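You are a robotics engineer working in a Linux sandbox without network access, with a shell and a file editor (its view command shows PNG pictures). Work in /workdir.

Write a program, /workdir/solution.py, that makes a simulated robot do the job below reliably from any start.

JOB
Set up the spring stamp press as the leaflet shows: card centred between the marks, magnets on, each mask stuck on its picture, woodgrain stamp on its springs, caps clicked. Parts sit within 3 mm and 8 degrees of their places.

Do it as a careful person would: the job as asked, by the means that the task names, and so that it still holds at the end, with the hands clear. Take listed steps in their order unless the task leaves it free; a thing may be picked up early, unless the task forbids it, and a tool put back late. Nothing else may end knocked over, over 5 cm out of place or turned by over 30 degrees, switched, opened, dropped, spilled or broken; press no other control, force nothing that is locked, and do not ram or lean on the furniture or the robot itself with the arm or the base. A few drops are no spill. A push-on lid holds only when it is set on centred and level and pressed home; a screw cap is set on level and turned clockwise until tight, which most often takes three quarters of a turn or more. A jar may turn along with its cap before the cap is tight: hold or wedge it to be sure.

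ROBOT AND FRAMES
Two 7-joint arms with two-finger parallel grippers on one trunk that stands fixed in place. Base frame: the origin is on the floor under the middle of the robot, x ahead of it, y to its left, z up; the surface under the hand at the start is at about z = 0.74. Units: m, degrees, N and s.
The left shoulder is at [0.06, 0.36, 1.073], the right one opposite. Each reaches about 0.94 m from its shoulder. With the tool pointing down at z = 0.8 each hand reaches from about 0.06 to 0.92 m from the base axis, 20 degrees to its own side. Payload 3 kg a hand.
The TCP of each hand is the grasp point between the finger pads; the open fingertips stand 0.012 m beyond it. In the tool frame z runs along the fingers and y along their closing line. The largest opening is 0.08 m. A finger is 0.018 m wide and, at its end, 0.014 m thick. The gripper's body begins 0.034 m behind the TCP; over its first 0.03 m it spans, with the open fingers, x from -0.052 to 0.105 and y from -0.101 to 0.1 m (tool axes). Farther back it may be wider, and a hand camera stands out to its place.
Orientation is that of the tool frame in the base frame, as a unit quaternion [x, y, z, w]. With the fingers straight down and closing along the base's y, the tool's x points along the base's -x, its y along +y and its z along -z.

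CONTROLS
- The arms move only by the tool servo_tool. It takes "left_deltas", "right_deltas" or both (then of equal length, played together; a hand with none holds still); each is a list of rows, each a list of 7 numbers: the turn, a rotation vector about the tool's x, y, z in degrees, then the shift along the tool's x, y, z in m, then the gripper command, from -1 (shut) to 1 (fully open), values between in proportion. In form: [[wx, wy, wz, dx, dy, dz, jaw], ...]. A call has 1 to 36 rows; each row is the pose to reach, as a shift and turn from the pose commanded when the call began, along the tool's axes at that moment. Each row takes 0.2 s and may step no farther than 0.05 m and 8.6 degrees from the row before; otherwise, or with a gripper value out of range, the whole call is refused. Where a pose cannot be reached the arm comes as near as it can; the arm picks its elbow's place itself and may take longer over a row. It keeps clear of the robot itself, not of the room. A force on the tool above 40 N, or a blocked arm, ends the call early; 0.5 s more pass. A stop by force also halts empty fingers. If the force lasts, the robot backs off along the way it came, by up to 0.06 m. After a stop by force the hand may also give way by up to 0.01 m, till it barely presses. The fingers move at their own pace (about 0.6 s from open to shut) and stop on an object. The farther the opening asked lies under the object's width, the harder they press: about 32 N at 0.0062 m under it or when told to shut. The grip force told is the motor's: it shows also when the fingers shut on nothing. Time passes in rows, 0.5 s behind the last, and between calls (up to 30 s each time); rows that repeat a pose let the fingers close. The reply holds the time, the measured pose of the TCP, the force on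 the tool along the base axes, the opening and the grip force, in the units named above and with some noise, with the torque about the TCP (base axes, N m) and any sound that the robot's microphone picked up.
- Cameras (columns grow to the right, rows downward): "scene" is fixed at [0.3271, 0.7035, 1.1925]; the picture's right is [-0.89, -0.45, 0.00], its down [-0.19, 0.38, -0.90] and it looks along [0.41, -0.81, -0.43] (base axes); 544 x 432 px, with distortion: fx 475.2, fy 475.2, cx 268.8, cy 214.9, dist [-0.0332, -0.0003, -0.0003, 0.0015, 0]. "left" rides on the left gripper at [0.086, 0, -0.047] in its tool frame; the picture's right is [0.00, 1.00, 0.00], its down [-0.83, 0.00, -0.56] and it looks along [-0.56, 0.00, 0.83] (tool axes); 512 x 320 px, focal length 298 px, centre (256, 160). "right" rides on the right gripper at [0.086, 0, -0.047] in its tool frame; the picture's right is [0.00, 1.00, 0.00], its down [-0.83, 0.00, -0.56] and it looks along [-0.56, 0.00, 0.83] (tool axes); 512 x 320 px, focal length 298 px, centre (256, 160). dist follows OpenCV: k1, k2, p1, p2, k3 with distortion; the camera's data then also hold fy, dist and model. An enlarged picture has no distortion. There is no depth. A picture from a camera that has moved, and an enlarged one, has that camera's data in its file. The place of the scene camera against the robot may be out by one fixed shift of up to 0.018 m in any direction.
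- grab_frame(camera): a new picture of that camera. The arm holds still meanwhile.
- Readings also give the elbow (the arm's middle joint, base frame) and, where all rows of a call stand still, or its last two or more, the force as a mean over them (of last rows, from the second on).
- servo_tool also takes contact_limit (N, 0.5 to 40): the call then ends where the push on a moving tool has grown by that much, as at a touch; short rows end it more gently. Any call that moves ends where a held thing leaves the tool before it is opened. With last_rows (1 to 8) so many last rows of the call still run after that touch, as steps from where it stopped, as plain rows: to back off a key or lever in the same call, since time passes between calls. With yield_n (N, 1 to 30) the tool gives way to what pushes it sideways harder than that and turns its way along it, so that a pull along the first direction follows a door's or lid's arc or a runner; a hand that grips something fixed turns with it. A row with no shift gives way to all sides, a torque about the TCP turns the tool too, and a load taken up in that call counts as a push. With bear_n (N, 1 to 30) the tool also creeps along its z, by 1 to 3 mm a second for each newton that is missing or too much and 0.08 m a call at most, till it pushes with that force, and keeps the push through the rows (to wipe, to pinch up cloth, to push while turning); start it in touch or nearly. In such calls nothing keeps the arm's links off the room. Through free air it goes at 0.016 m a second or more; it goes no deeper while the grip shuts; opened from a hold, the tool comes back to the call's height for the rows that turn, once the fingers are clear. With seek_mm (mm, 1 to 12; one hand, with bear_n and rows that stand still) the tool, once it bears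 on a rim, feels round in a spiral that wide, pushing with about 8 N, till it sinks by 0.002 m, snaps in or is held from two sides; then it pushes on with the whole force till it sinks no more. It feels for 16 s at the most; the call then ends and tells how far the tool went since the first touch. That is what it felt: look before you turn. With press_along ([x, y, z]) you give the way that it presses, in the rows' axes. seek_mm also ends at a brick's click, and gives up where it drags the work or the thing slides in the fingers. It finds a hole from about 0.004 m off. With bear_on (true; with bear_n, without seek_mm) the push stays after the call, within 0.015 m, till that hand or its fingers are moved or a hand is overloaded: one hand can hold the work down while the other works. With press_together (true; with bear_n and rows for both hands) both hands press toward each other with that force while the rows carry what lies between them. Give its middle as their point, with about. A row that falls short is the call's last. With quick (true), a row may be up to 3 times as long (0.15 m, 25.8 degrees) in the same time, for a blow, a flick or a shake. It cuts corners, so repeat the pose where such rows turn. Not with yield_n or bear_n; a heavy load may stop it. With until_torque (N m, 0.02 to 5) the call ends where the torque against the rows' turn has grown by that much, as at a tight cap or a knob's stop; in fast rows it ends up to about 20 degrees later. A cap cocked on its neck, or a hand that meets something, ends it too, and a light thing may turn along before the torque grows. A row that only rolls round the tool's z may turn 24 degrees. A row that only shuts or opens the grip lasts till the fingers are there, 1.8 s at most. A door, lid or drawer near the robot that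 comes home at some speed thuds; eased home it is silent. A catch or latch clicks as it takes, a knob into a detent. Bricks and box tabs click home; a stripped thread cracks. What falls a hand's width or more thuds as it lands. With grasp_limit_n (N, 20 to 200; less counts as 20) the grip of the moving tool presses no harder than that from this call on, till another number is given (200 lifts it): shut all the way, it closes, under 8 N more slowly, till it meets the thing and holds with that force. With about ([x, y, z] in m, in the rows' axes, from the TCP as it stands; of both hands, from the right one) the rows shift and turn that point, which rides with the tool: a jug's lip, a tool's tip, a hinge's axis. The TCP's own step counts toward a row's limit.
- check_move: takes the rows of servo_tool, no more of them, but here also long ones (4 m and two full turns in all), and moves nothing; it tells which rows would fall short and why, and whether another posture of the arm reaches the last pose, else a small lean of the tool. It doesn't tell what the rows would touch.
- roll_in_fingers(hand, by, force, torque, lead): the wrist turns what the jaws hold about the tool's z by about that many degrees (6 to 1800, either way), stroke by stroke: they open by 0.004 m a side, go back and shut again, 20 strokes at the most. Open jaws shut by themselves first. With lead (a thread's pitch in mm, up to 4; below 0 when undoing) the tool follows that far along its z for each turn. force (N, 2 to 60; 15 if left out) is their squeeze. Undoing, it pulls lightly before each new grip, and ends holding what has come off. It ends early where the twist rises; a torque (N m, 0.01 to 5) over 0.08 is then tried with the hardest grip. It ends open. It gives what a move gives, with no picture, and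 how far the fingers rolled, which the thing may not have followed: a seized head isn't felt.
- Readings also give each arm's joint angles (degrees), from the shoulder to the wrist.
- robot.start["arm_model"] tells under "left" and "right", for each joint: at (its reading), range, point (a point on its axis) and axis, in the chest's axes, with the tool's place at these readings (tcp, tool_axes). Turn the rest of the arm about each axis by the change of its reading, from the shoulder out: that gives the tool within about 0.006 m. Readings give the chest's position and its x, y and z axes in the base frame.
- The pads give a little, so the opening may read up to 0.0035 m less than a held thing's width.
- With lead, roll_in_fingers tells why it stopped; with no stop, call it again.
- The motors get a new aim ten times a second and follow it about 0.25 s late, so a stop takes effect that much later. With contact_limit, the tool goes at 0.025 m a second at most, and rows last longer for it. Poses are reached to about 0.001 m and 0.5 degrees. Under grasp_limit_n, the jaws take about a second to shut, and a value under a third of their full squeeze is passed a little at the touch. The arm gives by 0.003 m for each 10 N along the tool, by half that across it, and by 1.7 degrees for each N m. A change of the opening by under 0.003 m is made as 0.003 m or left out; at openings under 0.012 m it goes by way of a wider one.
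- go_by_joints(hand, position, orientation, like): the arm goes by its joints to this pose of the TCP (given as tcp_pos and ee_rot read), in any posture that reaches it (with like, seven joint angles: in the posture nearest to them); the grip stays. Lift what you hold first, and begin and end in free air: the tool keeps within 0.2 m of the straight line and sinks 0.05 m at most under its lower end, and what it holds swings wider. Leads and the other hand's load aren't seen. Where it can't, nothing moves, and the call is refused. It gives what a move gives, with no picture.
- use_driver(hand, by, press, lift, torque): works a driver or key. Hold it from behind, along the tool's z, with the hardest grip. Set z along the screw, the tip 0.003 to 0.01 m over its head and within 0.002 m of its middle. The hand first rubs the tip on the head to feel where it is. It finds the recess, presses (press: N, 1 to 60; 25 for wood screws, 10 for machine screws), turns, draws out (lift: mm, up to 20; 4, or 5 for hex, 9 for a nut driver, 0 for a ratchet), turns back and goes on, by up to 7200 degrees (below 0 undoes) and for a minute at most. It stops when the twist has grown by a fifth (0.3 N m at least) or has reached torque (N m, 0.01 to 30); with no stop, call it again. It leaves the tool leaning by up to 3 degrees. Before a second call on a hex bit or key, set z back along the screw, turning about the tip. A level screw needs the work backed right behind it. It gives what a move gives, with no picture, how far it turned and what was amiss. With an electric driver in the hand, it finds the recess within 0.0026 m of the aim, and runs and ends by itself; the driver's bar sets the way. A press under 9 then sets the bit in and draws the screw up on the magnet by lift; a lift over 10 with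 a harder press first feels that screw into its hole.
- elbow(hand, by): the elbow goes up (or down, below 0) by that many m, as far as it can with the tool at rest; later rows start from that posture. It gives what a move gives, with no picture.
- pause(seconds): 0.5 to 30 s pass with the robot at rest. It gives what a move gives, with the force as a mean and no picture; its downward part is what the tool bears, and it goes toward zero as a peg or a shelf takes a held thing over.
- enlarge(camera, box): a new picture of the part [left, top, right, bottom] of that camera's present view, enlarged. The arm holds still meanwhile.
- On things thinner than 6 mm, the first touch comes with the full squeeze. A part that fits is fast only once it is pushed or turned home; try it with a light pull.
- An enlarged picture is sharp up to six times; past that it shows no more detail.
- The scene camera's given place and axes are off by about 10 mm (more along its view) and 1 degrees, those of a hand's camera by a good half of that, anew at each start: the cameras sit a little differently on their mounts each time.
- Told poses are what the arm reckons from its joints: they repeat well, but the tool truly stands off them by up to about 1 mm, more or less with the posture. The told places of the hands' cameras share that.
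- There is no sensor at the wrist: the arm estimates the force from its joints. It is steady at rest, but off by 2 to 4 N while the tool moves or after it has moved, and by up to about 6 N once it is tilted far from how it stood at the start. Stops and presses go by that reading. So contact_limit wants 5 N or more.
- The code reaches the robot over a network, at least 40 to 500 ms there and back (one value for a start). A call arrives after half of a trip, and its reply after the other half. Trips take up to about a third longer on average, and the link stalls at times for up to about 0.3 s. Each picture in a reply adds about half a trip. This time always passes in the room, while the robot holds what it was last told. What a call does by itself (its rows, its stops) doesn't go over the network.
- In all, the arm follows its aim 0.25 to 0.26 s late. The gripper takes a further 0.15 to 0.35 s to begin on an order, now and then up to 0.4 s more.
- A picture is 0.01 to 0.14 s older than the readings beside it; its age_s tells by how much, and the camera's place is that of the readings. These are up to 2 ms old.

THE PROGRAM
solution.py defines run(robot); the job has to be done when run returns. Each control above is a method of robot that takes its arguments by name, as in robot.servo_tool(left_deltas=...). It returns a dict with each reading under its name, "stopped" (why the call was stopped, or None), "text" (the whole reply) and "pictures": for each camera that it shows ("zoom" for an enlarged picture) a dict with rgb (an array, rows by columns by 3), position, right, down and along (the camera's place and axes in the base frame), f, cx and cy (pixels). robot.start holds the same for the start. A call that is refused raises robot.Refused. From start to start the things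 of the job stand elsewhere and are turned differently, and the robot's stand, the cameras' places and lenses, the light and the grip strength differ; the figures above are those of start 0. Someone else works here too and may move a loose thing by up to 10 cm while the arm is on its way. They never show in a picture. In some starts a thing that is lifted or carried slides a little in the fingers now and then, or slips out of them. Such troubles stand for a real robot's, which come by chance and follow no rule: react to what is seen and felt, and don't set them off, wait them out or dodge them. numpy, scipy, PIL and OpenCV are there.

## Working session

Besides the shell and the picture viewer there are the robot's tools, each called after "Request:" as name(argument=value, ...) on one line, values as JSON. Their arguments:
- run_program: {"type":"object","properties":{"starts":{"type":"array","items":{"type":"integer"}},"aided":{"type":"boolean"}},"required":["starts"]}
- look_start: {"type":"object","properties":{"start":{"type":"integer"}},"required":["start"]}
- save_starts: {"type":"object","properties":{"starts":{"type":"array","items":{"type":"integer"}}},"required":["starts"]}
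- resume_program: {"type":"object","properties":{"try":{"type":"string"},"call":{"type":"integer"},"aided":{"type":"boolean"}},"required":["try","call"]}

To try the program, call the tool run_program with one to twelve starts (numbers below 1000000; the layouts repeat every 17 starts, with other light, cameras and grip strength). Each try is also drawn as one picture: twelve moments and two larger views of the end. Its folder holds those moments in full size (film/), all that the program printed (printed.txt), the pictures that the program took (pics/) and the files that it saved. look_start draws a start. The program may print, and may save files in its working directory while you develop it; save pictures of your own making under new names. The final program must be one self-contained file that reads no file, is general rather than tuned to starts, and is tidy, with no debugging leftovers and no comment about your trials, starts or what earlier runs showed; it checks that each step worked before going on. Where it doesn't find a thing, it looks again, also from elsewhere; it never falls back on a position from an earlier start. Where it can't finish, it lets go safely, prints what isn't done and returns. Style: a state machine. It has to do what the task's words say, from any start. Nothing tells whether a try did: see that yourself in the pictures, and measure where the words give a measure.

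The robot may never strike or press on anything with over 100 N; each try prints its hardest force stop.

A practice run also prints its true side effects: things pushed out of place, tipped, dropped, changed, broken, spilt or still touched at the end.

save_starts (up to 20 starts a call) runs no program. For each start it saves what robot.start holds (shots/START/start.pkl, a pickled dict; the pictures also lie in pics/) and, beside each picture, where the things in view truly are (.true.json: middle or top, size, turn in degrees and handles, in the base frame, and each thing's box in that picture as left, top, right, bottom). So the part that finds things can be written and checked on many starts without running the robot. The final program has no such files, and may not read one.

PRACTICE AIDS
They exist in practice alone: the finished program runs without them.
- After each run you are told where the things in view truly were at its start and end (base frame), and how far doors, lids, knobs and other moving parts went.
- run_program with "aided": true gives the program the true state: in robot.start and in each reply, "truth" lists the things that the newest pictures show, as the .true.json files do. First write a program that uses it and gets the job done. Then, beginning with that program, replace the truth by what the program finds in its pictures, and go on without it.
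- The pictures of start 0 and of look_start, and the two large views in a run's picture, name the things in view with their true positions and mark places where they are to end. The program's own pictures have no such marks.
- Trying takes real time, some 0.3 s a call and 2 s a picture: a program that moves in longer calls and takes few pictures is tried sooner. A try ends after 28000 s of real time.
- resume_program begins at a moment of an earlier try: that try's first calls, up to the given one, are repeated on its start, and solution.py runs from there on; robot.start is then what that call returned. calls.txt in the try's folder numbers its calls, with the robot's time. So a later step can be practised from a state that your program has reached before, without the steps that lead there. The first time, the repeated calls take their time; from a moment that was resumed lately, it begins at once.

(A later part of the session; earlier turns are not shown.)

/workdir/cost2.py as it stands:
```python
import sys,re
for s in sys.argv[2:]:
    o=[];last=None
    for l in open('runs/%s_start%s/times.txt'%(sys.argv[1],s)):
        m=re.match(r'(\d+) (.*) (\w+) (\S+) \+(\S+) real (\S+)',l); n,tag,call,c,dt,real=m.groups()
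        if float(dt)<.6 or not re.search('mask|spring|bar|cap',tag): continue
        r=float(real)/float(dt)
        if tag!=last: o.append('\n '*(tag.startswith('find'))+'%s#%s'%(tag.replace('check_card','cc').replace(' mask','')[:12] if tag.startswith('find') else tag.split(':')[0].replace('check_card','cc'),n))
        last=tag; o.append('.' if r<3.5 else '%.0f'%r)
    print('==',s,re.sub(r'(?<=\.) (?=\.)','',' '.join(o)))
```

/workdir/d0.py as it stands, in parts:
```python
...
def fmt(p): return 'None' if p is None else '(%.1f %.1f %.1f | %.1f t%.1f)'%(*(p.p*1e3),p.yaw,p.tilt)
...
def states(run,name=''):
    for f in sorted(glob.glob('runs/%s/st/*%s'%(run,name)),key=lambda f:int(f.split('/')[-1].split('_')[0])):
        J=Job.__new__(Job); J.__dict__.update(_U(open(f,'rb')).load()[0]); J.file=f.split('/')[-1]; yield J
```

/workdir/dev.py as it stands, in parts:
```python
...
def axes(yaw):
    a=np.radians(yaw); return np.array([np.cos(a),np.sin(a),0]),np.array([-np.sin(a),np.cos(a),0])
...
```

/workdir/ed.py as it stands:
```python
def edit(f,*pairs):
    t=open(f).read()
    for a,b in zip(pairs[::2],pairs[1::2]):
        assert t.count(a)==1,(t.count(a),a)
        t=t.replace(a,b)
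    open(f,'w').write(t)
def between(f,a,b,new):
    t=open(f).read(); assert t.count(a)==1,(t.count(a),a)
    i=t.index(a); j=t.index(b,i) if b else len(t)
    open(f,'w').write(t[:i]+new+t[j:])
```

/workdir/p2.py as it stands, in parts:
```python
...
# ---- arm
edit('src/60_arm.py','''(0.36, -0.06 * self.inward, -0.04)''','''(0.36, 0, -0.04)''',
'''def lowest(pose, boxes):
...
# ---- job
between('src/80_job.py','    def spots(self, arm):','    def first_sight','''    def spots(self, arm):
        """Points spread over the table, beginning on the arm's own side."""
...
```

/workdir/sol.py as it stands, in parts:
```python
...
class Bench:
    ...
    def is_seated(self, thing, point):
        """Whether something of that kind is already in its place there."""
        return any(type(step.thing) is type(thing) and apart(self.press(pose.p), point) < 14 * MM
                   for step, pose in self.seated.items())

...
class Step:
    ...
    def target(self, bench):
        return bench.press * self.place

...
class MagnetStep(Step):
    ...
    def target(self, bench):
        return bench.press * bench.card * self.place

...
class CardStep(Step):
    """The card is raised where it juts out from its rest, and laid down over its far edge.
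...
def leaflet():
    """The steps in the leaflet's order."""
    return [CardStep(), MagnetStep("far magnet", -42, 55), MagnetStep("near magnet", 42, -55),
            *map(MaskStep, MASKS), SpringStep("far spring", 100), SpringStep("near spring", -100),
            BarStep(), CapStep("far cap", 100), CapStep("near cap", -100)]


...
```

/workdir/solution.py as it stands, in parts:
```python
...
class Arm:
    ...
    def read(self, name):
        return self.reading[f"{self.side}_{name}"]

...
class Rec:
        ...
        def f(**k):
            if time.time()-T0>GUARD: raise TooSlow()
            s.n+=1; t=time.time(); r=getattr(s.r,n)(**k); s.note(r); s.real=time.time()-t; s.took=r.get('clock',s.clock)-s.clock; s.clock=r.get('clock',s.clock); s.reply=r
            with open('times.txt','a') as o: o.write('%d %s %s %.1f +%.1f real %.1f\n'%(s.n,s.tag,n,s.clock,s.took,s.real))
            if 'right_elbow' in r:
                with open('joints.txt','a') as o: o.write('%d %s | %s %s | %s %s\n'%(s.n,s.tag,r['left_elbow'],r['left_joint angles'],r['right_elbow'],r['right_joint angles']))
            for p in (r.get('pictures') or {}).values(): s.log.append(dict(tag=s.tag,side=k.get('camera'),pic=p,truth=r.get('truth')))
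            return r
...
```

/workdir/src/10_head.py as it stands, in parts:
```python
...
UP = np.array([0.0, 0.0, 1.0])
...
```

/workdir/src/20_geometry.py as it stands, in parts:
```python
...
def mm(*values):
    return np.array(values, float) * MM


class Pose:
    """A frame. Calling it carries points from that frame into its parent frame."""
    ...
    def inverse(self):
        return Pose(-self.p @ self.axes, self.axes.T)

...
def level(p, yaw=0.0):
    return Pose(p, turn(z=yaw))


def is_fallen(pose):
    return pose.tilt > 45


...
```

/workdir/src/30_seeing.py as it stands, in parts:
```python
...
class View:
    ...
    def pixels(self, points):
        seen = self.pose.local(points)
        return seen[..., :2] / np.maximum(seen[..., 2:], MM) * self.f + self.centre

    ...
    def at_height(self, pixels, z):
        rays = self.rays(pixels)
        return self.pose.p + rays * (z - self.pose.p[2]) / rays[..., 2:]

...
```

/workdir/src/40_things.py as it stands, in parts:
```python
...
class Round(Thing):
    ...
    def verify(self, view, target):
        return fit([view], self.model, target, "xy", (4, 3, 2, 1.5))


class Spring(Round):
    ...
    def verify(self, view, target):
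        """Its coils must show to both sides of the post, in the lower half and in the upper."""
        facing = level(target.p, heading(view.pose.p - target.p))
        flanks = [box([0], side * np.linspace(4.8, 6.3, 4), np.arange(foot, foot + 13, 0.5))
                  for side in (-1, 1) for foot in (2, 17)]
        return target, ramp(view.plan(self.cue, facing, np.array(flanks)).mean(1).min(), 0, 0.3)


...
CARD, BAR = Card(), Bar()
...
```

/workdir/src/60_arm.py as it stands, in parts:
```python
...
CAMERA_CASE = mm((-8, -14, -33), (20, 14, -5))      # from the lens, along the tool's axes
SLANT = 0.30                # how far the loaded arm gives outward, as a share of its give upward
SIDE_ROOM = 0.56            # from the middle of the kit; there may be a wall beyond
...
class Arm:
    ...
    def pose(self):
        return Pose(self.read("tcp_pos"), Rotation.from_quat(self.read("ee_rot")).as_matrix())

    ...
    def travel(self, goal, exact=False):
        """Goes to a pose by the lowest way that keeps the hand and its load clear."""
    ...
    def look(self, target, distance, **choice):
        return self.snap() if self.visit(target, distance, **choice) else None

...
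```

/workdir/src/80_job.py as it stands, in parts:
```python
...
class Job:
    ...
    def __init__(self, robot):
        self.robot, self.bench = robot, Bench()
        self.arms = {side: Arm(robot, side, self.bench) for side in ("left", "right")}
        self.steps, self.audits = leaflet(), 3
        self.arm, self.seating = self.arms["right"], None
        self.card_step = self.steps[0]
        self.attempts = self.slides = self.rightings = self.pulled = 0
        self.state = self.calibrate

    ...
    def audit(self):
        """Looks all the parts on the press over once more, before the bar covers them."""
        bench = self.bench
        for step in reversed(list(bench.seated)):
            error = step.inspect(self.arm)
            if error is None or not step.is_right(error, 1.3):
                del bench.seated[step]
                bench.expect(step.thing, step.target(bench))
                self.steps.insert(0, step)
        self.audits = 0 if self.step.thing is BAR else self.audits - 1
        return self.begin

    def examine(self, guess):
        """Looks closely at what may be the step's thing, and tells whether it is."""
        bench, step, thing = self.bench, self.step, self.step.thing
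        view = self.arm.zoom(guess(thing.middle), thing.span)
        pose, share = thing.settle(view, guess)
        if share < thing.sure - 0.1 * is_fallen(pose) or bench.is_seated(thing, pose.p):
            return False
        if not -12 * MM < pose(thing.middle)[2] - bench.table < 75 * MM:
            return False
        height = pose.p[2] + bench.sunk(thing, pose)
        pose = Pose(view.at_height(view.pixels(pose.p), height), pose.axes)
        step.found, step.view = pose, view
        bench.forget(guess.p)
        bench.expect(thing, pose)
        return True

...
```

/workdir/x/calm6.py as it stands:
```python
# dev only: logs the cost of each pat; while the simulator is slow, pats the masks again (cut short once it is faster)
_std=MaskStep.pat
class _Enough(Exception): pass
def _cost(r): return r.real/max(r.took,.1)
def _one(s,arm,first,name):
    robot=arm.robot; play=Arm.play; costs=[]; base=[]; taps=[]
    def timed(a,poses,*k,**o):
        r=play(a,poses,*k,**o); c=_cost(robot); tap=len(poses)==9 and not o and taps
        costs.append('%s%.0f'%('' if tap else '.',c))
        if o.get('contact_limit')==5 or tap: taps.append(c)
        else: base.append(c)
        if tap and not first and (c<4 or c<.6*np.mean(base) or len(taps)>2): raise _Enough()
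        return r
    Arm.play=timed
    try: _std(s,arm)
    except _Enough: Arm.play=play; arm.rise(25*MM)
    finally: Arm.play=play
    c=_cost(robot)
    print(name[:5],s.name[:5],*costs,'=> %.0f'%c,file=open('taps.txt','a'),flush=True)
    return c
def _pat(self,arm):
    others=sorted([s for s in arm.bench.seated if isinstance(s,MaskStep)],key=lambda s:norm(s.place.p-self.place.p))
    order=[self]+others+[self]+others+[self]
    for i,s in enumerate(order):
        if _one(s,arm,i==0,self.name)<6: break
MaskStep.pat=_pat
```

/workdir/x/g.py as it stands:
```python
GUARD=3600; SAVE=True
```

```bash
cd /workdir && ./build && cp solution.py /tmp/plain_052.py; cat runs/052_start51/printed.txt | cut -c1-300 | head; cat > acc2.py <<'E'
import numpy as np,sys
# press, card, maple, birch, beech, large, small, magnets, bar, caps, springs (mm, deg)
T={51:[(661,38,-93),(661,37,-93),(700,18,-94),(666,64,-93),(643,9,-95),(621,44,-93),(609,77,-93),(718,77),(604,0)],
52:[(607,-9,-89),(607,-11,-89),(648,-27,-89),(610,18,-86),(594,-39,-90),(567,-7,-88),(554,26,-89),(661,35),(553,-52)],
54:[(660,22,-96),(661,21,-95),(699,0,-95),(668,49,-95),(645,-8,-96),(621,29,-95),(611,63,-94),(718,58),(603,-15)],
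56:[(666,47,-89),(666,47,-89),(705,30,-90),(668,76,-90),(652,17,-90),(625,51,-89),(612,83,-89),(720,88),(614,2)],
57:[(565,-64,-84),(566,-64,-84),(609,-76,-85),(566,-34,-83),(555,-94,-84),(526,-61,-83),(511,-30,-81),(615,-15),(516,-111)],
58:[(662,20,-93),(661,20,-93),(700,1,-93),(667,49,-93),(645,-8,-92),(620,27,-93),(610,61,-93),(719,60),(606,-19)],
60:[(677,-114,-89),(679,-115,-90),(719,-131,-90),(683,-86,-90),(664,-144,-90),(638,-109,-89),(626,-78,-90),(733,-72),(624,-157)],
61:[(665,38,-89),(666,39,-89),(706,21,-90),(668,67,-91),(650,10,-89),(627,42,-89),(610,74,-89),(719,82),(612,-4)],
62:[(685,-54,-89),(687,-53,-88),(728,-69,-89),(689,-25,-88),(674,-82,-89),(645,-50,-88),(633,-18,-89),(740,-10),(632,-96)]}
P=[(17,40),(-29,4),(29,-14),(-5,-40),(-38,-53),(-42,55),(42,-55)]
def loc(f,p):
    a=np.radians(f[2]); d=np.subtract(p[:2],f[:2]); return np.array([d@[np.cos(a),np.sin(a)],d@[-np.sin(a),np.cos(a)]])
def report(T):
    for s,t in T.items():
        print(s,'card',loc(t[0],t[1]).round(1),'| on card',[round(float(np.linalg.norm(loc(t[1],p)-q)),1) for p,q in zip(t[2:],P)],'| on press',[round(float(np.linalg.norm(loc(t[0],p)-q)),1) for p,q in zip(t[2:],P)])
if __name__=='__main__': report(T)
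E
python3 acc2.py; for s in 51 52 54 56 57 58 60 61 62; do echo $s $(grep -c centre runs/052_start$s/log.txt) $(grep " check " runs/052_start$s/log.txt | sed -E 's/.*card (\([^)]*\)).*/\1/; s/ 1.0 \|//; s/ t0.0//' | tr '\n' ' '); done; python3 cost2.py 052 53 55 | cut -c1-900; tail -8 runs/052_start55/log.txt | cut -c1-160; tail -22 runs/052_start55/times.txt
```

```text
far magnet: the far magnet is no longer where it was
51 card [1.  0.1] | on card [0.1, 1.8, 2.5, 0.3, 1.3, 0.9, 2.1] | on press [0.9, 2.8, 2.6, 1.1, 2.0, 0.1, 1.1]
52 card [ 2. -0.] | on card [0.8, 0.5, 1.3, 0.3, 0.7, 3.1, 2.0] | on press [1.8, 2.1, 0.9, 2.3, 2.2, 1.1, 0.3]
54 card [0.9 1.1] | on card [0.7, 0.7, 1.4, 0.8, 0.7, 1.5, 1.1] | on press [1.4, 1.7, 3.3, 2.2, 2.3, 1.1, 2.3]
56 card [0. 0.] | on card [1.5, 1.5, 0.9, 1.0, 1.1, 2.0, 3.0] | on press [1.5, 1.5, 0.9, 1.0, 1.1, 2.0, 3.0]
57 card [0.1 1. ] | on card [1.6, 1.2, 0.3, 2.2, 2.4, 2.0, 0.6] | on press [2.5, 0.7, 0.9, 2.6, 3.2, 1.5, 1.4]
58 card [ 0.1 -1. ] | on card [0.1, 0.5, 0.6, 1.3, 0.3, 1.3, 2.1] | on press [1.1, 0.6, 1.5, 2.3, 1.1, 0.9, 1.1]
60 card [1. 2.] | on card [1.0, 0.0, 1.0, 1.4, 1.0, 1.4, 0.0] | on press [1.8, 2.7, 0.9, 1.3, 2.9, 2.0, 1.3]
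61 card [-1.  1.] | on card [1.7, 1.8, 2.5, 1.7, 3.1, 1.3, 0.3] | on press [1.0, 0.5, 2.0, 2.1, 1.7, 1.1, 1.6]
62 card [-1.  2.] | on card [0.6, 1.5, 0.5, 1.9, 1.2, 1.0, 1.7] | on press [3.0, 0.5, 2.8, 0.3, 2.0, 1.3, 1.6]
51 1 (-0.1 0.2 0.1) (-0.2 0.3 0.1) (-0.2 0.3 0.1) (-0.2 0.3 0.1) (-0.1 0.1 0.1) (0.4 -0.2 0.1) (0.4 0.2 0.0) (1.6 0.2 0.0) (1.6 0.5 -0.1) (1.6 0.3 -0.1) (1.4 0.2 -0.2) (1.5 0.2 -0.2) (1.4 0.4 -0.2) (1.5 0.3 -0.2) (1.4 0.3 -0.2)
52 2 (0.2 0.1 0.2) (0.2 0.1 0.1) (0.2 0.2 0.1) (0.2 0.1 0.1) (0.8 0.0 -0.0) (0.7 0.2 -0.1) (1.8 0.2 -0.0) (1.9 0.3 0.0) (2.1 0.5 0.1) (2.1 0.5 -0.0) (2.1 0.5 0.0) (2.0 0.6 0.0) (2.0 0.6 0.0) (2.0 0.6 0.0)
54 2 (-0.2 0.1 0.7) (-0.2 0.0 0.7) (-0.3 0.0 0.7) (-0.3 -0.3 0.6) (0.2 0.1 0.7) (0.4 0.2 0.8) (0.8 0.6 0.7) (0.8 1.0 0.8) (0.7 1.0 0.8) (0.7 1.0 0.8) (0.9 1.1 0.8) (1.0 1.0 0.8) (0.8 1.1 0.8)
56 4 (1.1 0.5 0.1) (0.9 0.4 0.0) (1.0 0.4 0.0) (1.0 0.3 0.1) (1.3 0.7 0.2) (1.0 0.5 0.4) (0.3 0.3 -0.3) (0.1 -0.1 -0.4) (-0.1 -0.0 -0.6) (-0.4 -0.1 -0.6) (-0.4 -0.1 -0.6) (-0.4 -0.2 -0.6) (-0.4 -0.1 -0.6) (-0.3 -0.2 -0.6)
57 2 (-0.6 0.1 0.1) (-0.6 0.1 0.0) (-0.6 0.1 0.0) (-0.8 -0.2 0.1) (0.1 -0.0 0.3) (0.7 0.7 0.2) (0.8 0.7 0.2) (1.1 1.0 0.2) (1.1 1.0 0.2) (1.2 1.0 0.2) (1.2 1.0 0.2) (0.0 1.5 0.1) (-0.0 1.5 0.0) (0.1 1.5 0.1) (0.0 1.6 0.1)
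58 2 (-0.5 0.0 -0.2) (-0.4 0.0 -0.2) (-0.4 0.0 -0.2) (-0.8 0.4 -0.1) (-0.7 -0.3 -0.2) (-0.4 -0.5 -0.1) (-0.5 -0.8 -0.1) (-0.3 -0.9 -0.1) (-0.2 -0.9 -0.1) (-0.2 -0.9 -0.1) (-0.1 -0.9 -0.1) (-0.2 -0.8 -0.1) (-0.2 -0.8 -0.1)
60 3 (-0.1 1.1 -0.6) (-0.1 1.3 -0.6) (-0.1 1.3 -0.6) (-0.2 1.0 -0.5) (-0.4 1.4 -0.7) (-0.4 1.0 -0.6) (0.1 1.8 -0.6) (0.2 1.8 -0.6) (0.2 1.9 -0.6) (0.1 2.0 -0.6) (0.2 2.0 -0.6) (0.2 2.0 -0.6) (0.2 2.0 -0.7)
61 2 (-0.6 0.5 -0.1) (-0.5 0.4 -0.1) (-0.5 0.5 -0.1) (-0.5 0.5 -0.1) (-0.6 0.3 -0.0) (-0.5 0.5 -0.0) (-0.4 0.7 -0.1) (-0.3 0.8 -0.0) (-0.2 0.9 -0.0) (-0.3 0.9 -0.0) (-0.3 0.9 -0.0) (-0.4 1.0 -0.0) (-0.4 1.0 -0.0) (-0.3 1.0 -0.0)
62 3 (-1.0 -0.3 0.1) (-1.0 -0.2 0.0) (-1.1 -0.2 0.1) (-0.9 -0.2 0.0) (-0.9 -0.2 0.0) (-0.9 -0.1 -0.0) (-0.7 0.1 0.0) (-0.5 0.3 0.1) (-0.5 0.5 0.1) (-0.6 0.5 0.1) (-1.5 1.4 1.3) (-1.5 1.5 1.2) (-1.5 1.5 1.2) (-1.5 1.5 1.3)
== 53 begin#165 .. 
 find:maple#168 . pick#171 ..... carry#177 . seat#179 ... 11 20 16 25 20 8 ....... cc#195 . check#197 . 
 find:beech#199 . pick#202 ..... carry#208 . seat#210 ... 14 22 25 24 21 11 ....... cc#226 . check#228 . 
 find:birch#230 . pick#233 ..... carry#239 . seat#241 ... 18 25 27 27 15 ... 28 61 63 61 59 53 54 50 30 39 30 32 10 .. cc#267 . check#269 . 
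 find:small a#271 .. pick#277 ..... carry#283 . seat#285 ... 18 30 20 22 13 12 15 11 .... cc#300 . check#302 . 
 find:large a#304 . pick#307 ...... carry#314 . seat#316 ... 23 30 31 28 19 . 20 45 40 42 48 34 39 41 40 41
== 55 begin#135 .. 
 find:maple#138 . pick#141 ...... carry#148 . seat#150 ... 10 18 17 21 12 ....... cc#165 . check#167 . 
 find:beech#169 .. pick#173 ..... carry#179 . seat#181 ... 11 30 27 22 13 ....... cc#196 . check#198 . 
 find:birch#200 . pick#203 ..... carry#209 . seat#211 ... 19 33 29 35 28 17 ....... cc#227 . centre#229 ...... 21 cc#237 31 check#239 24 
 find:small a#241 28 pick#244 23 22 29 36 41 carry#250 32 29 seat#253 21 27 28 64 108 102 105 90
 515 #243 find:small acorn mask (670.2 110.1 747.4 | 97.4 t0.0) ?
 528 #249   pick (670.6 110.0 746.4 | 97.6 t0.0) ? op 0.0118 hand yaw 8 tilt -0 
 535 #252   held (-0.5 0.2 0.3 | -0.3 t0.1) ? op 0.0118 conf (-0.7 0.5 0.0 | -0.2 t0.0) 0.93
 542 #254     feel short 3.3  [-2.7, 2.3, 6.4]
 554 #259     feel short 0.4  [-1.6, 1.0, 1.3]
 556 #260     feel short 5.3  [-2.4, 1.1, 0.2]
 556 #260 GUARD
 556 #260 END real 3633 ['small acorn mask', 'large acorn mask', 'far spring', 'near spring', 'stamp bar', 'far cap', 'near cap'] 
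239 check:birch mask servo_tool 511.1 +2.5 real 60.6
240 check:birch mask enlarge 511.1 +0.0 real 19.7
241 find:small acorn mask servo_tool 514.7 +3.6 real 100.3
242 find:small acorn mask grab_frame 514.7 +0.0 real 18.5
243 find:small acorn mask enlarge 514.7 +0.0 real 18.6
244 pick:small acorn mask servo_tool 519.2 +4.5 real 104.0
245 pick:small acorn mask enlarge 519.2 +0.0 real 17.3
246 pick:small acorn mask servo_tool 521.5 +2.3 real 50.8
247 pick:small acorn mask servo_tool 524.5 +3.0 real 88.3
248 pick:small acorn mask servo_tool 526.1 +1.6 real 57.1
249 pick:small acorn mask servo_tool 527.6 +1.5 real 61.5
250 carry:small acorn mask servo_tool 532.9 +5.3 real 170.5
251 carry:small acorn mask servo_tool 534.8 +1.9 real 55.0
252 carry:small acorn mask grab_frame 534.8 +0.0 real 15.5
253 seat:small acorn mask servo_tool 537.0 +2.2 real 46.4
254 seat:small acorn mask servo_tool 541.5 +4.5 real 120.4
255 seat:small acorn mask servo_tool 544.1 +2.6 real 73.2
256 seat:small acorn mask servo_tool 546.1 +2.0 real 127.7
257 seat:small acorn mask servo_tool 547.5 +1.4 real 150.9
258 seat:small acorn mask servo_tool 551.1 +3.6 real 368.1
259 seat:small acorn mask servo_tool 553.7 +2.6 real 272.8
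260 seat:small acorn mask servo_tool 556.5 +2.8 real 252.4
```

```bash
cd /workdir && grep -h "!!\|AUDIT" runs/052_start5[1-8]/log.txt runs/052_start6[0-2]/log.txt | cut -c1-170; grep -n "nowhere" -B3 -A4 runs/052_start57/log.txt | cut -c1-170; grep -n "AUDIT" -A12 runs/052_start62/log.txt | cut -c1-170; cat x/log.py | head -70
```

```text
 167 #94 !! pick:far magnet Trouble('the far magnet is no longer where it was')
 646 #396 AUDIT []
 216 #107 !! pick:far magnet Trouble('the far magnet is no longer where it was')
 727 #382 AUDIT []
 626 #386 AUDIT []
 695 #412 AUDIT []
 587 #336 !! find:large acorn mask Trouble('it is nowhere to be seen')
 693 #407 AUDIT ['near magnet']
 736 #444 AUDIT []
 660 #367 AUDIT []
 629 #394 AUDIT []
 249 #151 !! pick:maple mask Trouble('no grip on it is within reach and clear of its surroundings')
 624 #384 AUDIT []
 716 #371 AUDIT ['small acorn mask']
 809 #424 AUDIT []
55- 518 #293     feel short 0.5  [-0.9, -0.2, 2.0]
56- 521 #294     feel short 6.0  [-1.2, -0.6, 1.0]
57- 540 #305   check None None card (1.1 1.0 1.0 | 0.2 t0.0) press (565.7 -63.6 755.8 | -84.0 t0.0) -> find
58: 587 #336 !! find:large acorn mask Trouble('it is nowhere to be seen')
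59- 595 #342   check (-0.8 0.1 0.0 | -3.1 t0.0) ? card (1.1 1.0 1.0 | 0.2 t0.0) press (565.9 -63.5 755.8 | -84.0 t0.0) -> begin
60- 607 #349 find:far spring (631.6 -336.3 741.0 | 0.0 t0.0) ?
61- 619 #355   pick (628.4 -337.4 747.4 | 0.0 t0.0) ? op 0.0133 hand yaw 30 tilt -10 
62- 623 #357   held (0.1 0.2 -0.2 | -0.3 t0.0) ? op 0.0133 conf (0.0 0.1 0.0 | -0.1 t0.0) 1.00
71: 716 #371 AUDIT ['small acorn mask']
72- 728 #377 find:small acorn mask (637.5 -19.8 747.8 | -87.9 t0.0) ?
73- 741 #383   pick (634.6 -17.8 757.3 | -85.7 t0.0) ? op 0.0005 hand yaw -86 tilt 10 
74- 743 #385   held (-0.2 -0.1 0.3 | -0.1 t0.1) ? op 0.0005 conf (-0.2 0.2 0.0 | 0.2 t0.0) 0.93
75- 750 #388     feel short 4.0  [0.5, 1.2, 3.0]
76- 760 #394     feel short 0.5  [1.1, 0.0, 0.8]
77- 762 #395     feel short 5.7  [-0.4, 0.2, 1.1]
78- 785 #406   check (0.4 0.2 0.0 | -4.0 t0.0) ? card (-1.5 1.4 1.0 | 1.3 t0.0) press (685.4 -54.6 755.8 | -89.0 t0.0) -> begin
79: 809 #424 AUDIT []
80- 822 #430 find:stamp bar (707.3 -207.2 759.2 | 85.6 t0.5) ?
81- 834 #436   pick (707.1 -206.9 760.3 | 85.6 t0.2) ? op 0.0292 hand yaw 11 tilt -0 
82- 837 #438   held (0.4 -0.0 0.1 | 0.1 t0.3) ? op 0.0292 conf (0.1 -0.0 0.0 | 0.0 t0.0) 0.92
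83- 845 #441     feel short 0.7  [-0.1, 2.0, 0.8]
84- 853 #447   check (-0.0 0.6 0.6 | 0.0 t0.0) ? card (-1.5 1.5 1.0 | 1.2 t0.0) press (685.8 -54.3 755.6 | -89.0 t0.0) -> begin
85- 856 #450 find:far cap (767.3 -377.2 744.4 | 0.0 t0.0) ?
86- 869 #457   pick (766.4 -377.2 747.5 | 0.0 t0.0) ? op 0.0172 hand yaw 0 tilt 10 
87- 874 #459   held (-0.1 0.0 -0.3 | -0.2 t0.2) ? op 0.0172 conf (-0.1 -0.6 0.0 | -0.1 t0.0) 0.96
88- 881 #462     feel short 11.1  [0.2, -1.1, 0.8]
89- 884 #463     feel short 19.9 snap [0.0, -0.7, 1.1]
90- 892 #469   check (-0.2 -0.4 1.5 | -0.0 t0.0) ? card (-1.5 1.5 1.0 | 1.2 t0.0) press (685.9 -54.6 755.6 | -89.0 t0.0) -> begin
91- 896 #472 find:near cap (759.7 -311.0 747.0 | 0.0 t0.0) ?
import os
SAVE=True
def _tap(cls,name,fn):
    old=getattr(cls,name)
    def new(s,*a,**k):
        r=old(s,*a,**k); fn(s,r,*a); return r
    new.__name__=name; setattr(cls,name,new)
TN={'magnet':'knob magnet','spring':'coil','cap':'post cap','card':'card panel','stamp bar':'stamp bar'}
def tru(robot,thing,near):
    T=[t for t in robot.last if TN.get(thing.name,thing.name) in t['name']]
    if not T: return '?'
    t=min(T,key=lambda t:norm(np.array(t['centre'])-near.p)); c=near(mm(0,0,{'magnet':10,'spring':16,'cap':9,'card':-.5,'stamp bar':15.5}.get(thing.name,8)))
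    return 'err(%.1f %.1f %.1f y%.1f t%.0f/%.0f)'%(*(c-t['centre'])*1e3,0 if isinstance(thing,Round) else wrap(near.yaw-t['yaw']),near.tilt,t.get('tilt',0))
def final(robot):
    T=lambda n:[level(t['centre'],t['yaw']) for t in robot.T(n)]
    if not T('stamp press') or not T('card panel'): return ''
    P,C=T('stamp press')[0],T('card panel')[0]; e=P.inverse()*C; o='card %.1f/%.0f'%(apart(e.p,(0,0,0))*1e3,e.yaw)
    for m in MASKS:
        for q in T(m.name): e=C.inverse()*q; o+=' %.1f/%.0f'%(apart(e.p,m.place)*1e3,e.yaw) if apart(e.p,m.place)<.1 else ''
    return o+' mag '+' '.join('%.1f'%(1e3*min(apart(C.local(q.p),mm(42*k,-55*k,0)) for k in (1,-1))) for q in T('magnet'))
def run(robot):
    robot=Rec(robot); out=open('log.txt','w'); os.makedirs('st',exist_ok=True)
    THINGS={t.name:t for t in (CARD,BAR,MAGNET,SPRING,CAP,*MASKS)}
    class P(pickle.Pickler):
        def persistent_id(s,o):
            if o is robot: return ('robot',)
            if isinstance(o,type) and globals().get(o.__name__) is o: return ('class',o.__name__)
            if isinstance(o,(Card,Bar,Round,Mask)): return ('thing',o.name)
    class U(pickle.Unpickler):
        def persistent_load(s,i): return robot if i[0]=='robot' else globals()[i[1]] if i[0]=='class' else THINGS[i[1]]
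    RES=globals().get('RESUME')
    if RES:
        import glob; d,robot.start,robot.n,name=U(open(glob.glob('/workdir/runs/%s*/st/%d_*'%RES)[0],'rb')).load()
        J=Job(robot); J.__dict__.update(d)
        fresh={s.name:s for s in leaflet()}
        for s in J.steps: s.__dict__.update({k:v for k,v in fresh[s.name].__dict__.items() if k not in s.__dict__ or k=='grips'})
        for side,a in J.arms.items(): a.__dict__.update({k:v for k,v in Arm(robot,side,J.bench).__dict__.items() if k not in a.__dict__})
        J.bench.__dict__.update({k:v for k,v in Bench().__dict__.items() if k not in J.bench.__dict__})
    else: J=Job(robot); name='calibrate'
    def save(n):
        if n in('stand_up','begin','find','centre','pick','carry','seat','check_card'):
            with open('st/%d_%s'%(robot.n,n),'wb') as f: P(f).dump(({k:v for k,v in J.__dict__.items() if k!='state'},robot.start,robot.n,n))
    def say(*a): print('%4.0f #%d'%(max(x.reading['clock'] for x in J.arms.values()),robot.n),*a,file=out,flush=True)
    def wrapstate(n):
        old=getattr(Job,n)
        def new(s):
            robot.tag=n+':'+(s.steps[0].name if s.steps else ''); st=s.steps[0] if s.steps else None
            if SAVE: save(n)
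            try: r=old(s)
            except Exception as e: say('!!',robot.tag,repr(e)[:200]); raise
            if n=='stand_up': say('STAND',fmt(st.found),st.found.axes[:,2].round(2),robot.now(TN[st.thing.name])[:150],'->',r.__name__)
            if n=='audit': say('AUDIT',[x.name for x in s.steps[:-3]])
            if n=='find': say(robot.tag,fmt(st.found),tru(robot,st.thing,st.found))
            if n=='pick': say('  pick',fmt(st.found),tru(robot,st.thing,st.found),'op',s.arm.read('opening'),'hand yaw %.0f tilt %.0f'%(wrap(s.arm.split(s.arm.pose)[1]),np.degrees(np.arcsin(s.arm.pose.axes[2,0]))*-1),'layover' if getattr(st,'layover',None) else '')
            if n=='carry' and st.grip: say('  held',fmt(st.grip.pose*s.arm.load[1]),tru(robot,st.thing,s.arm.pose*s.arm.load[1]),'op',s.arm.read('opening'),CONF[0])
            if n=='carry' and not st.grip: say('  held',CONF[0])
            if n=='check_card': CONF[1]='card %s press %s'%(fmt(s.bench.card),fmt(s.bench.press))
            if n=='check_card' and r.__name__!='check': say('  '+CONF[1],'->',r.__name__)
            if n=='check': e=CONF[2]; say('  check',fmt(e),e and tru(robot,st.thing,st.target(s.bench)*e),CONF[1],'->',r.__name__)
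            if n in('calibrate','draw_nearer'): say(n,fmt(s.bench.press),robot.now('stamp press'),[round(a.platen*1e3,1) for a in s.arms.values()])
            return r
        new.__name__=n; setattr(Job,n,new)
    for n in 'stand_up audit calibrate draw_nearer begin find pick carry seat check_card check centre recover finish'.split(): wrapstate(n)
    def felt(a,r,goal,*k):
        if robot.tag.startswith('seat') or r>.0015: say('    feel short %.1f'%(r*1e3),a.reading.get('heard',''),a.read('ft_force'))
    _tap(Arm,'feel',felt)
    def played(a,r,*k):
        if r and 'changed by as much' not in r: say('    STOP',r[:200])
        elif a.reading.get('heard') and not robot.tag.endswith('cap'): say('    HEARD',a.reading['heard'])
    _tap(Arm,'play',played)
```

```bash
cd /workdir && cat > e_.py <<'E'
from ed import *
edit('src/80_job.py','''        """Looks all the parts on the press over once more, before the bar covers them."""
''','''        """Looks the parts on the press over before the bar covers them, up to the first fault."""
''',"""                self.steps.insert(0, step)
""","""                self.steps.insert(0, step)
                break
""","leaflet(), 3","leaflet(), 4",
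"""        if share < thing.sure - 0.1 * is_fallen(pose) or bench.is_seated(thing, pose.p):
            return False
""","""        on_platen = view.at_height(view.pixels(pose(thing.middle)), bench.press(thing.middle)[2])
        if share < thing.sure - 0.1 * is_fallen(pose):
            return False
        if bench.is_seated(thing, pose.p) or bench.is_seated(thing, on_platen):
            return False
""")
edit('src/60_arm.py',"SLANT = 0.30 ","SLANT = 0.33 ")
E
python3 e_.py; cat >> x/calm6.py <<'E'
_centre=CardStep.centre
def _centred(self,arm):
    _centre(self,arm)
    masks=[s for s in arm.bench.seated if isinstance(s,MaskStep)]
    for s in (masks*2)[:5]:
        if _cost(arm.robot)<6: break
        if s is masks[0]:
            view=arm.look(arm.bench.press.p,.24)
            card,share=CARD.verify(view,arm.bench.press*level(mm(0,0,1))) if view else (None,0)
            if share<.55: break
            arm.bench.card=arm.bench.press.inverse()*card
            arm.travel((s.target(arm.bench)*Pose(UP*.06,arm.bench.press.axes.T@arm.pose.axes)))
        _one(s,arm,False,'centre')
CardStep.centre=_centred
E
./build; cat > t76.py <<'E'
from d0 import *
import types
# examine on saved states with logged pictures missing: check only the geometry of the new line
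for run in ('052_start59',):
    for J in list(states(run,'pick'))[::3]:
        st=J.steps[0]; v=st.view; b=J.bench; th=st.thing; pose=st.found
        p=v.at_height(v.pixels(pose(th.middle)),b.press(th.middle)[2]); print(J.file,st.name,(pose.p*1e3).round(),(p*1e3).round(),b.is_seated(th,p))
J=[j for j in states('052_start59','stand_up')][-1]; st=J.steps[0]; v=st.view; b=J.bench; th=st.thing; pose=st.found
p=v.at_height(v.pixels(pose(th.middle)),b.press(th.middle)[2]); print(J.file,fmt(pose),(p*1e3).round(),b.is_seated(th,p),[(s.name,(b.press(q.p)*1e3).round()) for s,q in b.seated.items() if s.thing is th])
E
python3 t76.py; grep -n "def at_height" -A6 src/30_seeing.py
```

```text
67_pick card [669. 230. 764.] [671. 229. 756.] False
131_pick far magnet [ 730. -347.  746.] [ 726. -345.  765.] False
199_pick far magnet [767.  66. 756.] [768.  67. 765.] False
143_stand_up (748.2 -321.9 745.2 | 0.0 t0.0) [ 745. -326.  765.] False []
112:    def at_height(self, pixels, z):
113-        rays = self.rays(pixels)
114-        return self.pose.p + rays * (z - self.pose.p[2]) / rays[..., 2:]
115-
116-    def scale(self, point):
117-        """Pixels to the metre at that point."""
118-        return self.f / np.maximum(self.pose.local(point)[..., 2], 10 * MM)
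```

```bash
cd /workdir && ./build && cp solution.py final_plain.py && echo "GUARD=4500; SAVE=True" > x/g.py && ./build x/dev.py x/log.py x/calm6.py x/g.py && python3 -c "import ast;ast.parse(open('solution.py').read())" && rm -rf src_053 && cp -r src src_053; cat x/dev.py | head -50
```

```text
import pickle,time
T0=time.time(); GUARD=900
class TooSlow(BaseException): pass
np.set_printoptions(precision=4,suppress=True,linewidth=200)
def fmt(p): return 'None' if p is None else '(%.1f %.1f %.1f | %.1f t%.1f)'%(*(p.p*1e3),p.yaw,p.tilt)
class Rec:
    def __init__(s,robot): s.r=robot; s.start=robot.start; s.Refused=robot.Refused; s.log=[]; s.tag=''; s.truth={}; s.last=[]; s.n=0; s.clock=robot.start['clock']; s.note(robot.start)
    def note(s,r):
        if r.get('truth'): s.last=r['truth']
        for name in {t['name'] for t in r.get('truth') or []}:
            new=[t for t in r['truth'] if t['name']==name]
            if len(new)>=len(s.truth.get(name,[])): s.truth[name]=new
    def T(s,n): return [t for k,v in s.truth.items() if n in k for t in v]
    def now(s,n): return ' '.join('(%.1f %.1f %.1f y%.1f t%.0f)'%(*np.array(t['centre'])*1e3,t['yaw'],t.get('tilt',0)) for t in s.last if n in t['name'])
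    def __getattr__(s,n):
        def f(**k):
            if time.time()-T0>GUARD: raise TooSlow()
            s.n+=1; t=time.time(); r=getattr(s.r,n)(**k); s.note(r); s.real=time.time()-t; s.took=r.get('clock',s.clock)-s.clock; s.clock=r.get('clock',s.clock); s.reply=r
            with open('times.txt','a') as o: o.write('%d %s %s %.1f +%.1f real %.1f\n'%(s.n,s.tag,n,s.clock,s.took,s.real))
            if 'right_elbow' in r:
                with open('joints.txt','a') as o: o.write('%d %s | %s %s | %s %s\n'%(s.n,s.tag,r['left_elbow'],r['left_joint angles'],r['right_elbow'],r['right_joint angles']))
            for p in (r.get('pictures') or {}).values(): s.log.append(dict(tag=s.tag,side=k.get('camera'),pic=p,truth=r.get('truth')))
            return r
        return f
def rep(a,t):
    r=a.reading; print(t,r['clock'],np.array(a.read('tcp_pos'))*1e3,'F',a.read('ft_force'),'op',a.read('opening'),a.read('grip_force'),(r['stopped'] or '')[:70],r.get('heard',''))
```

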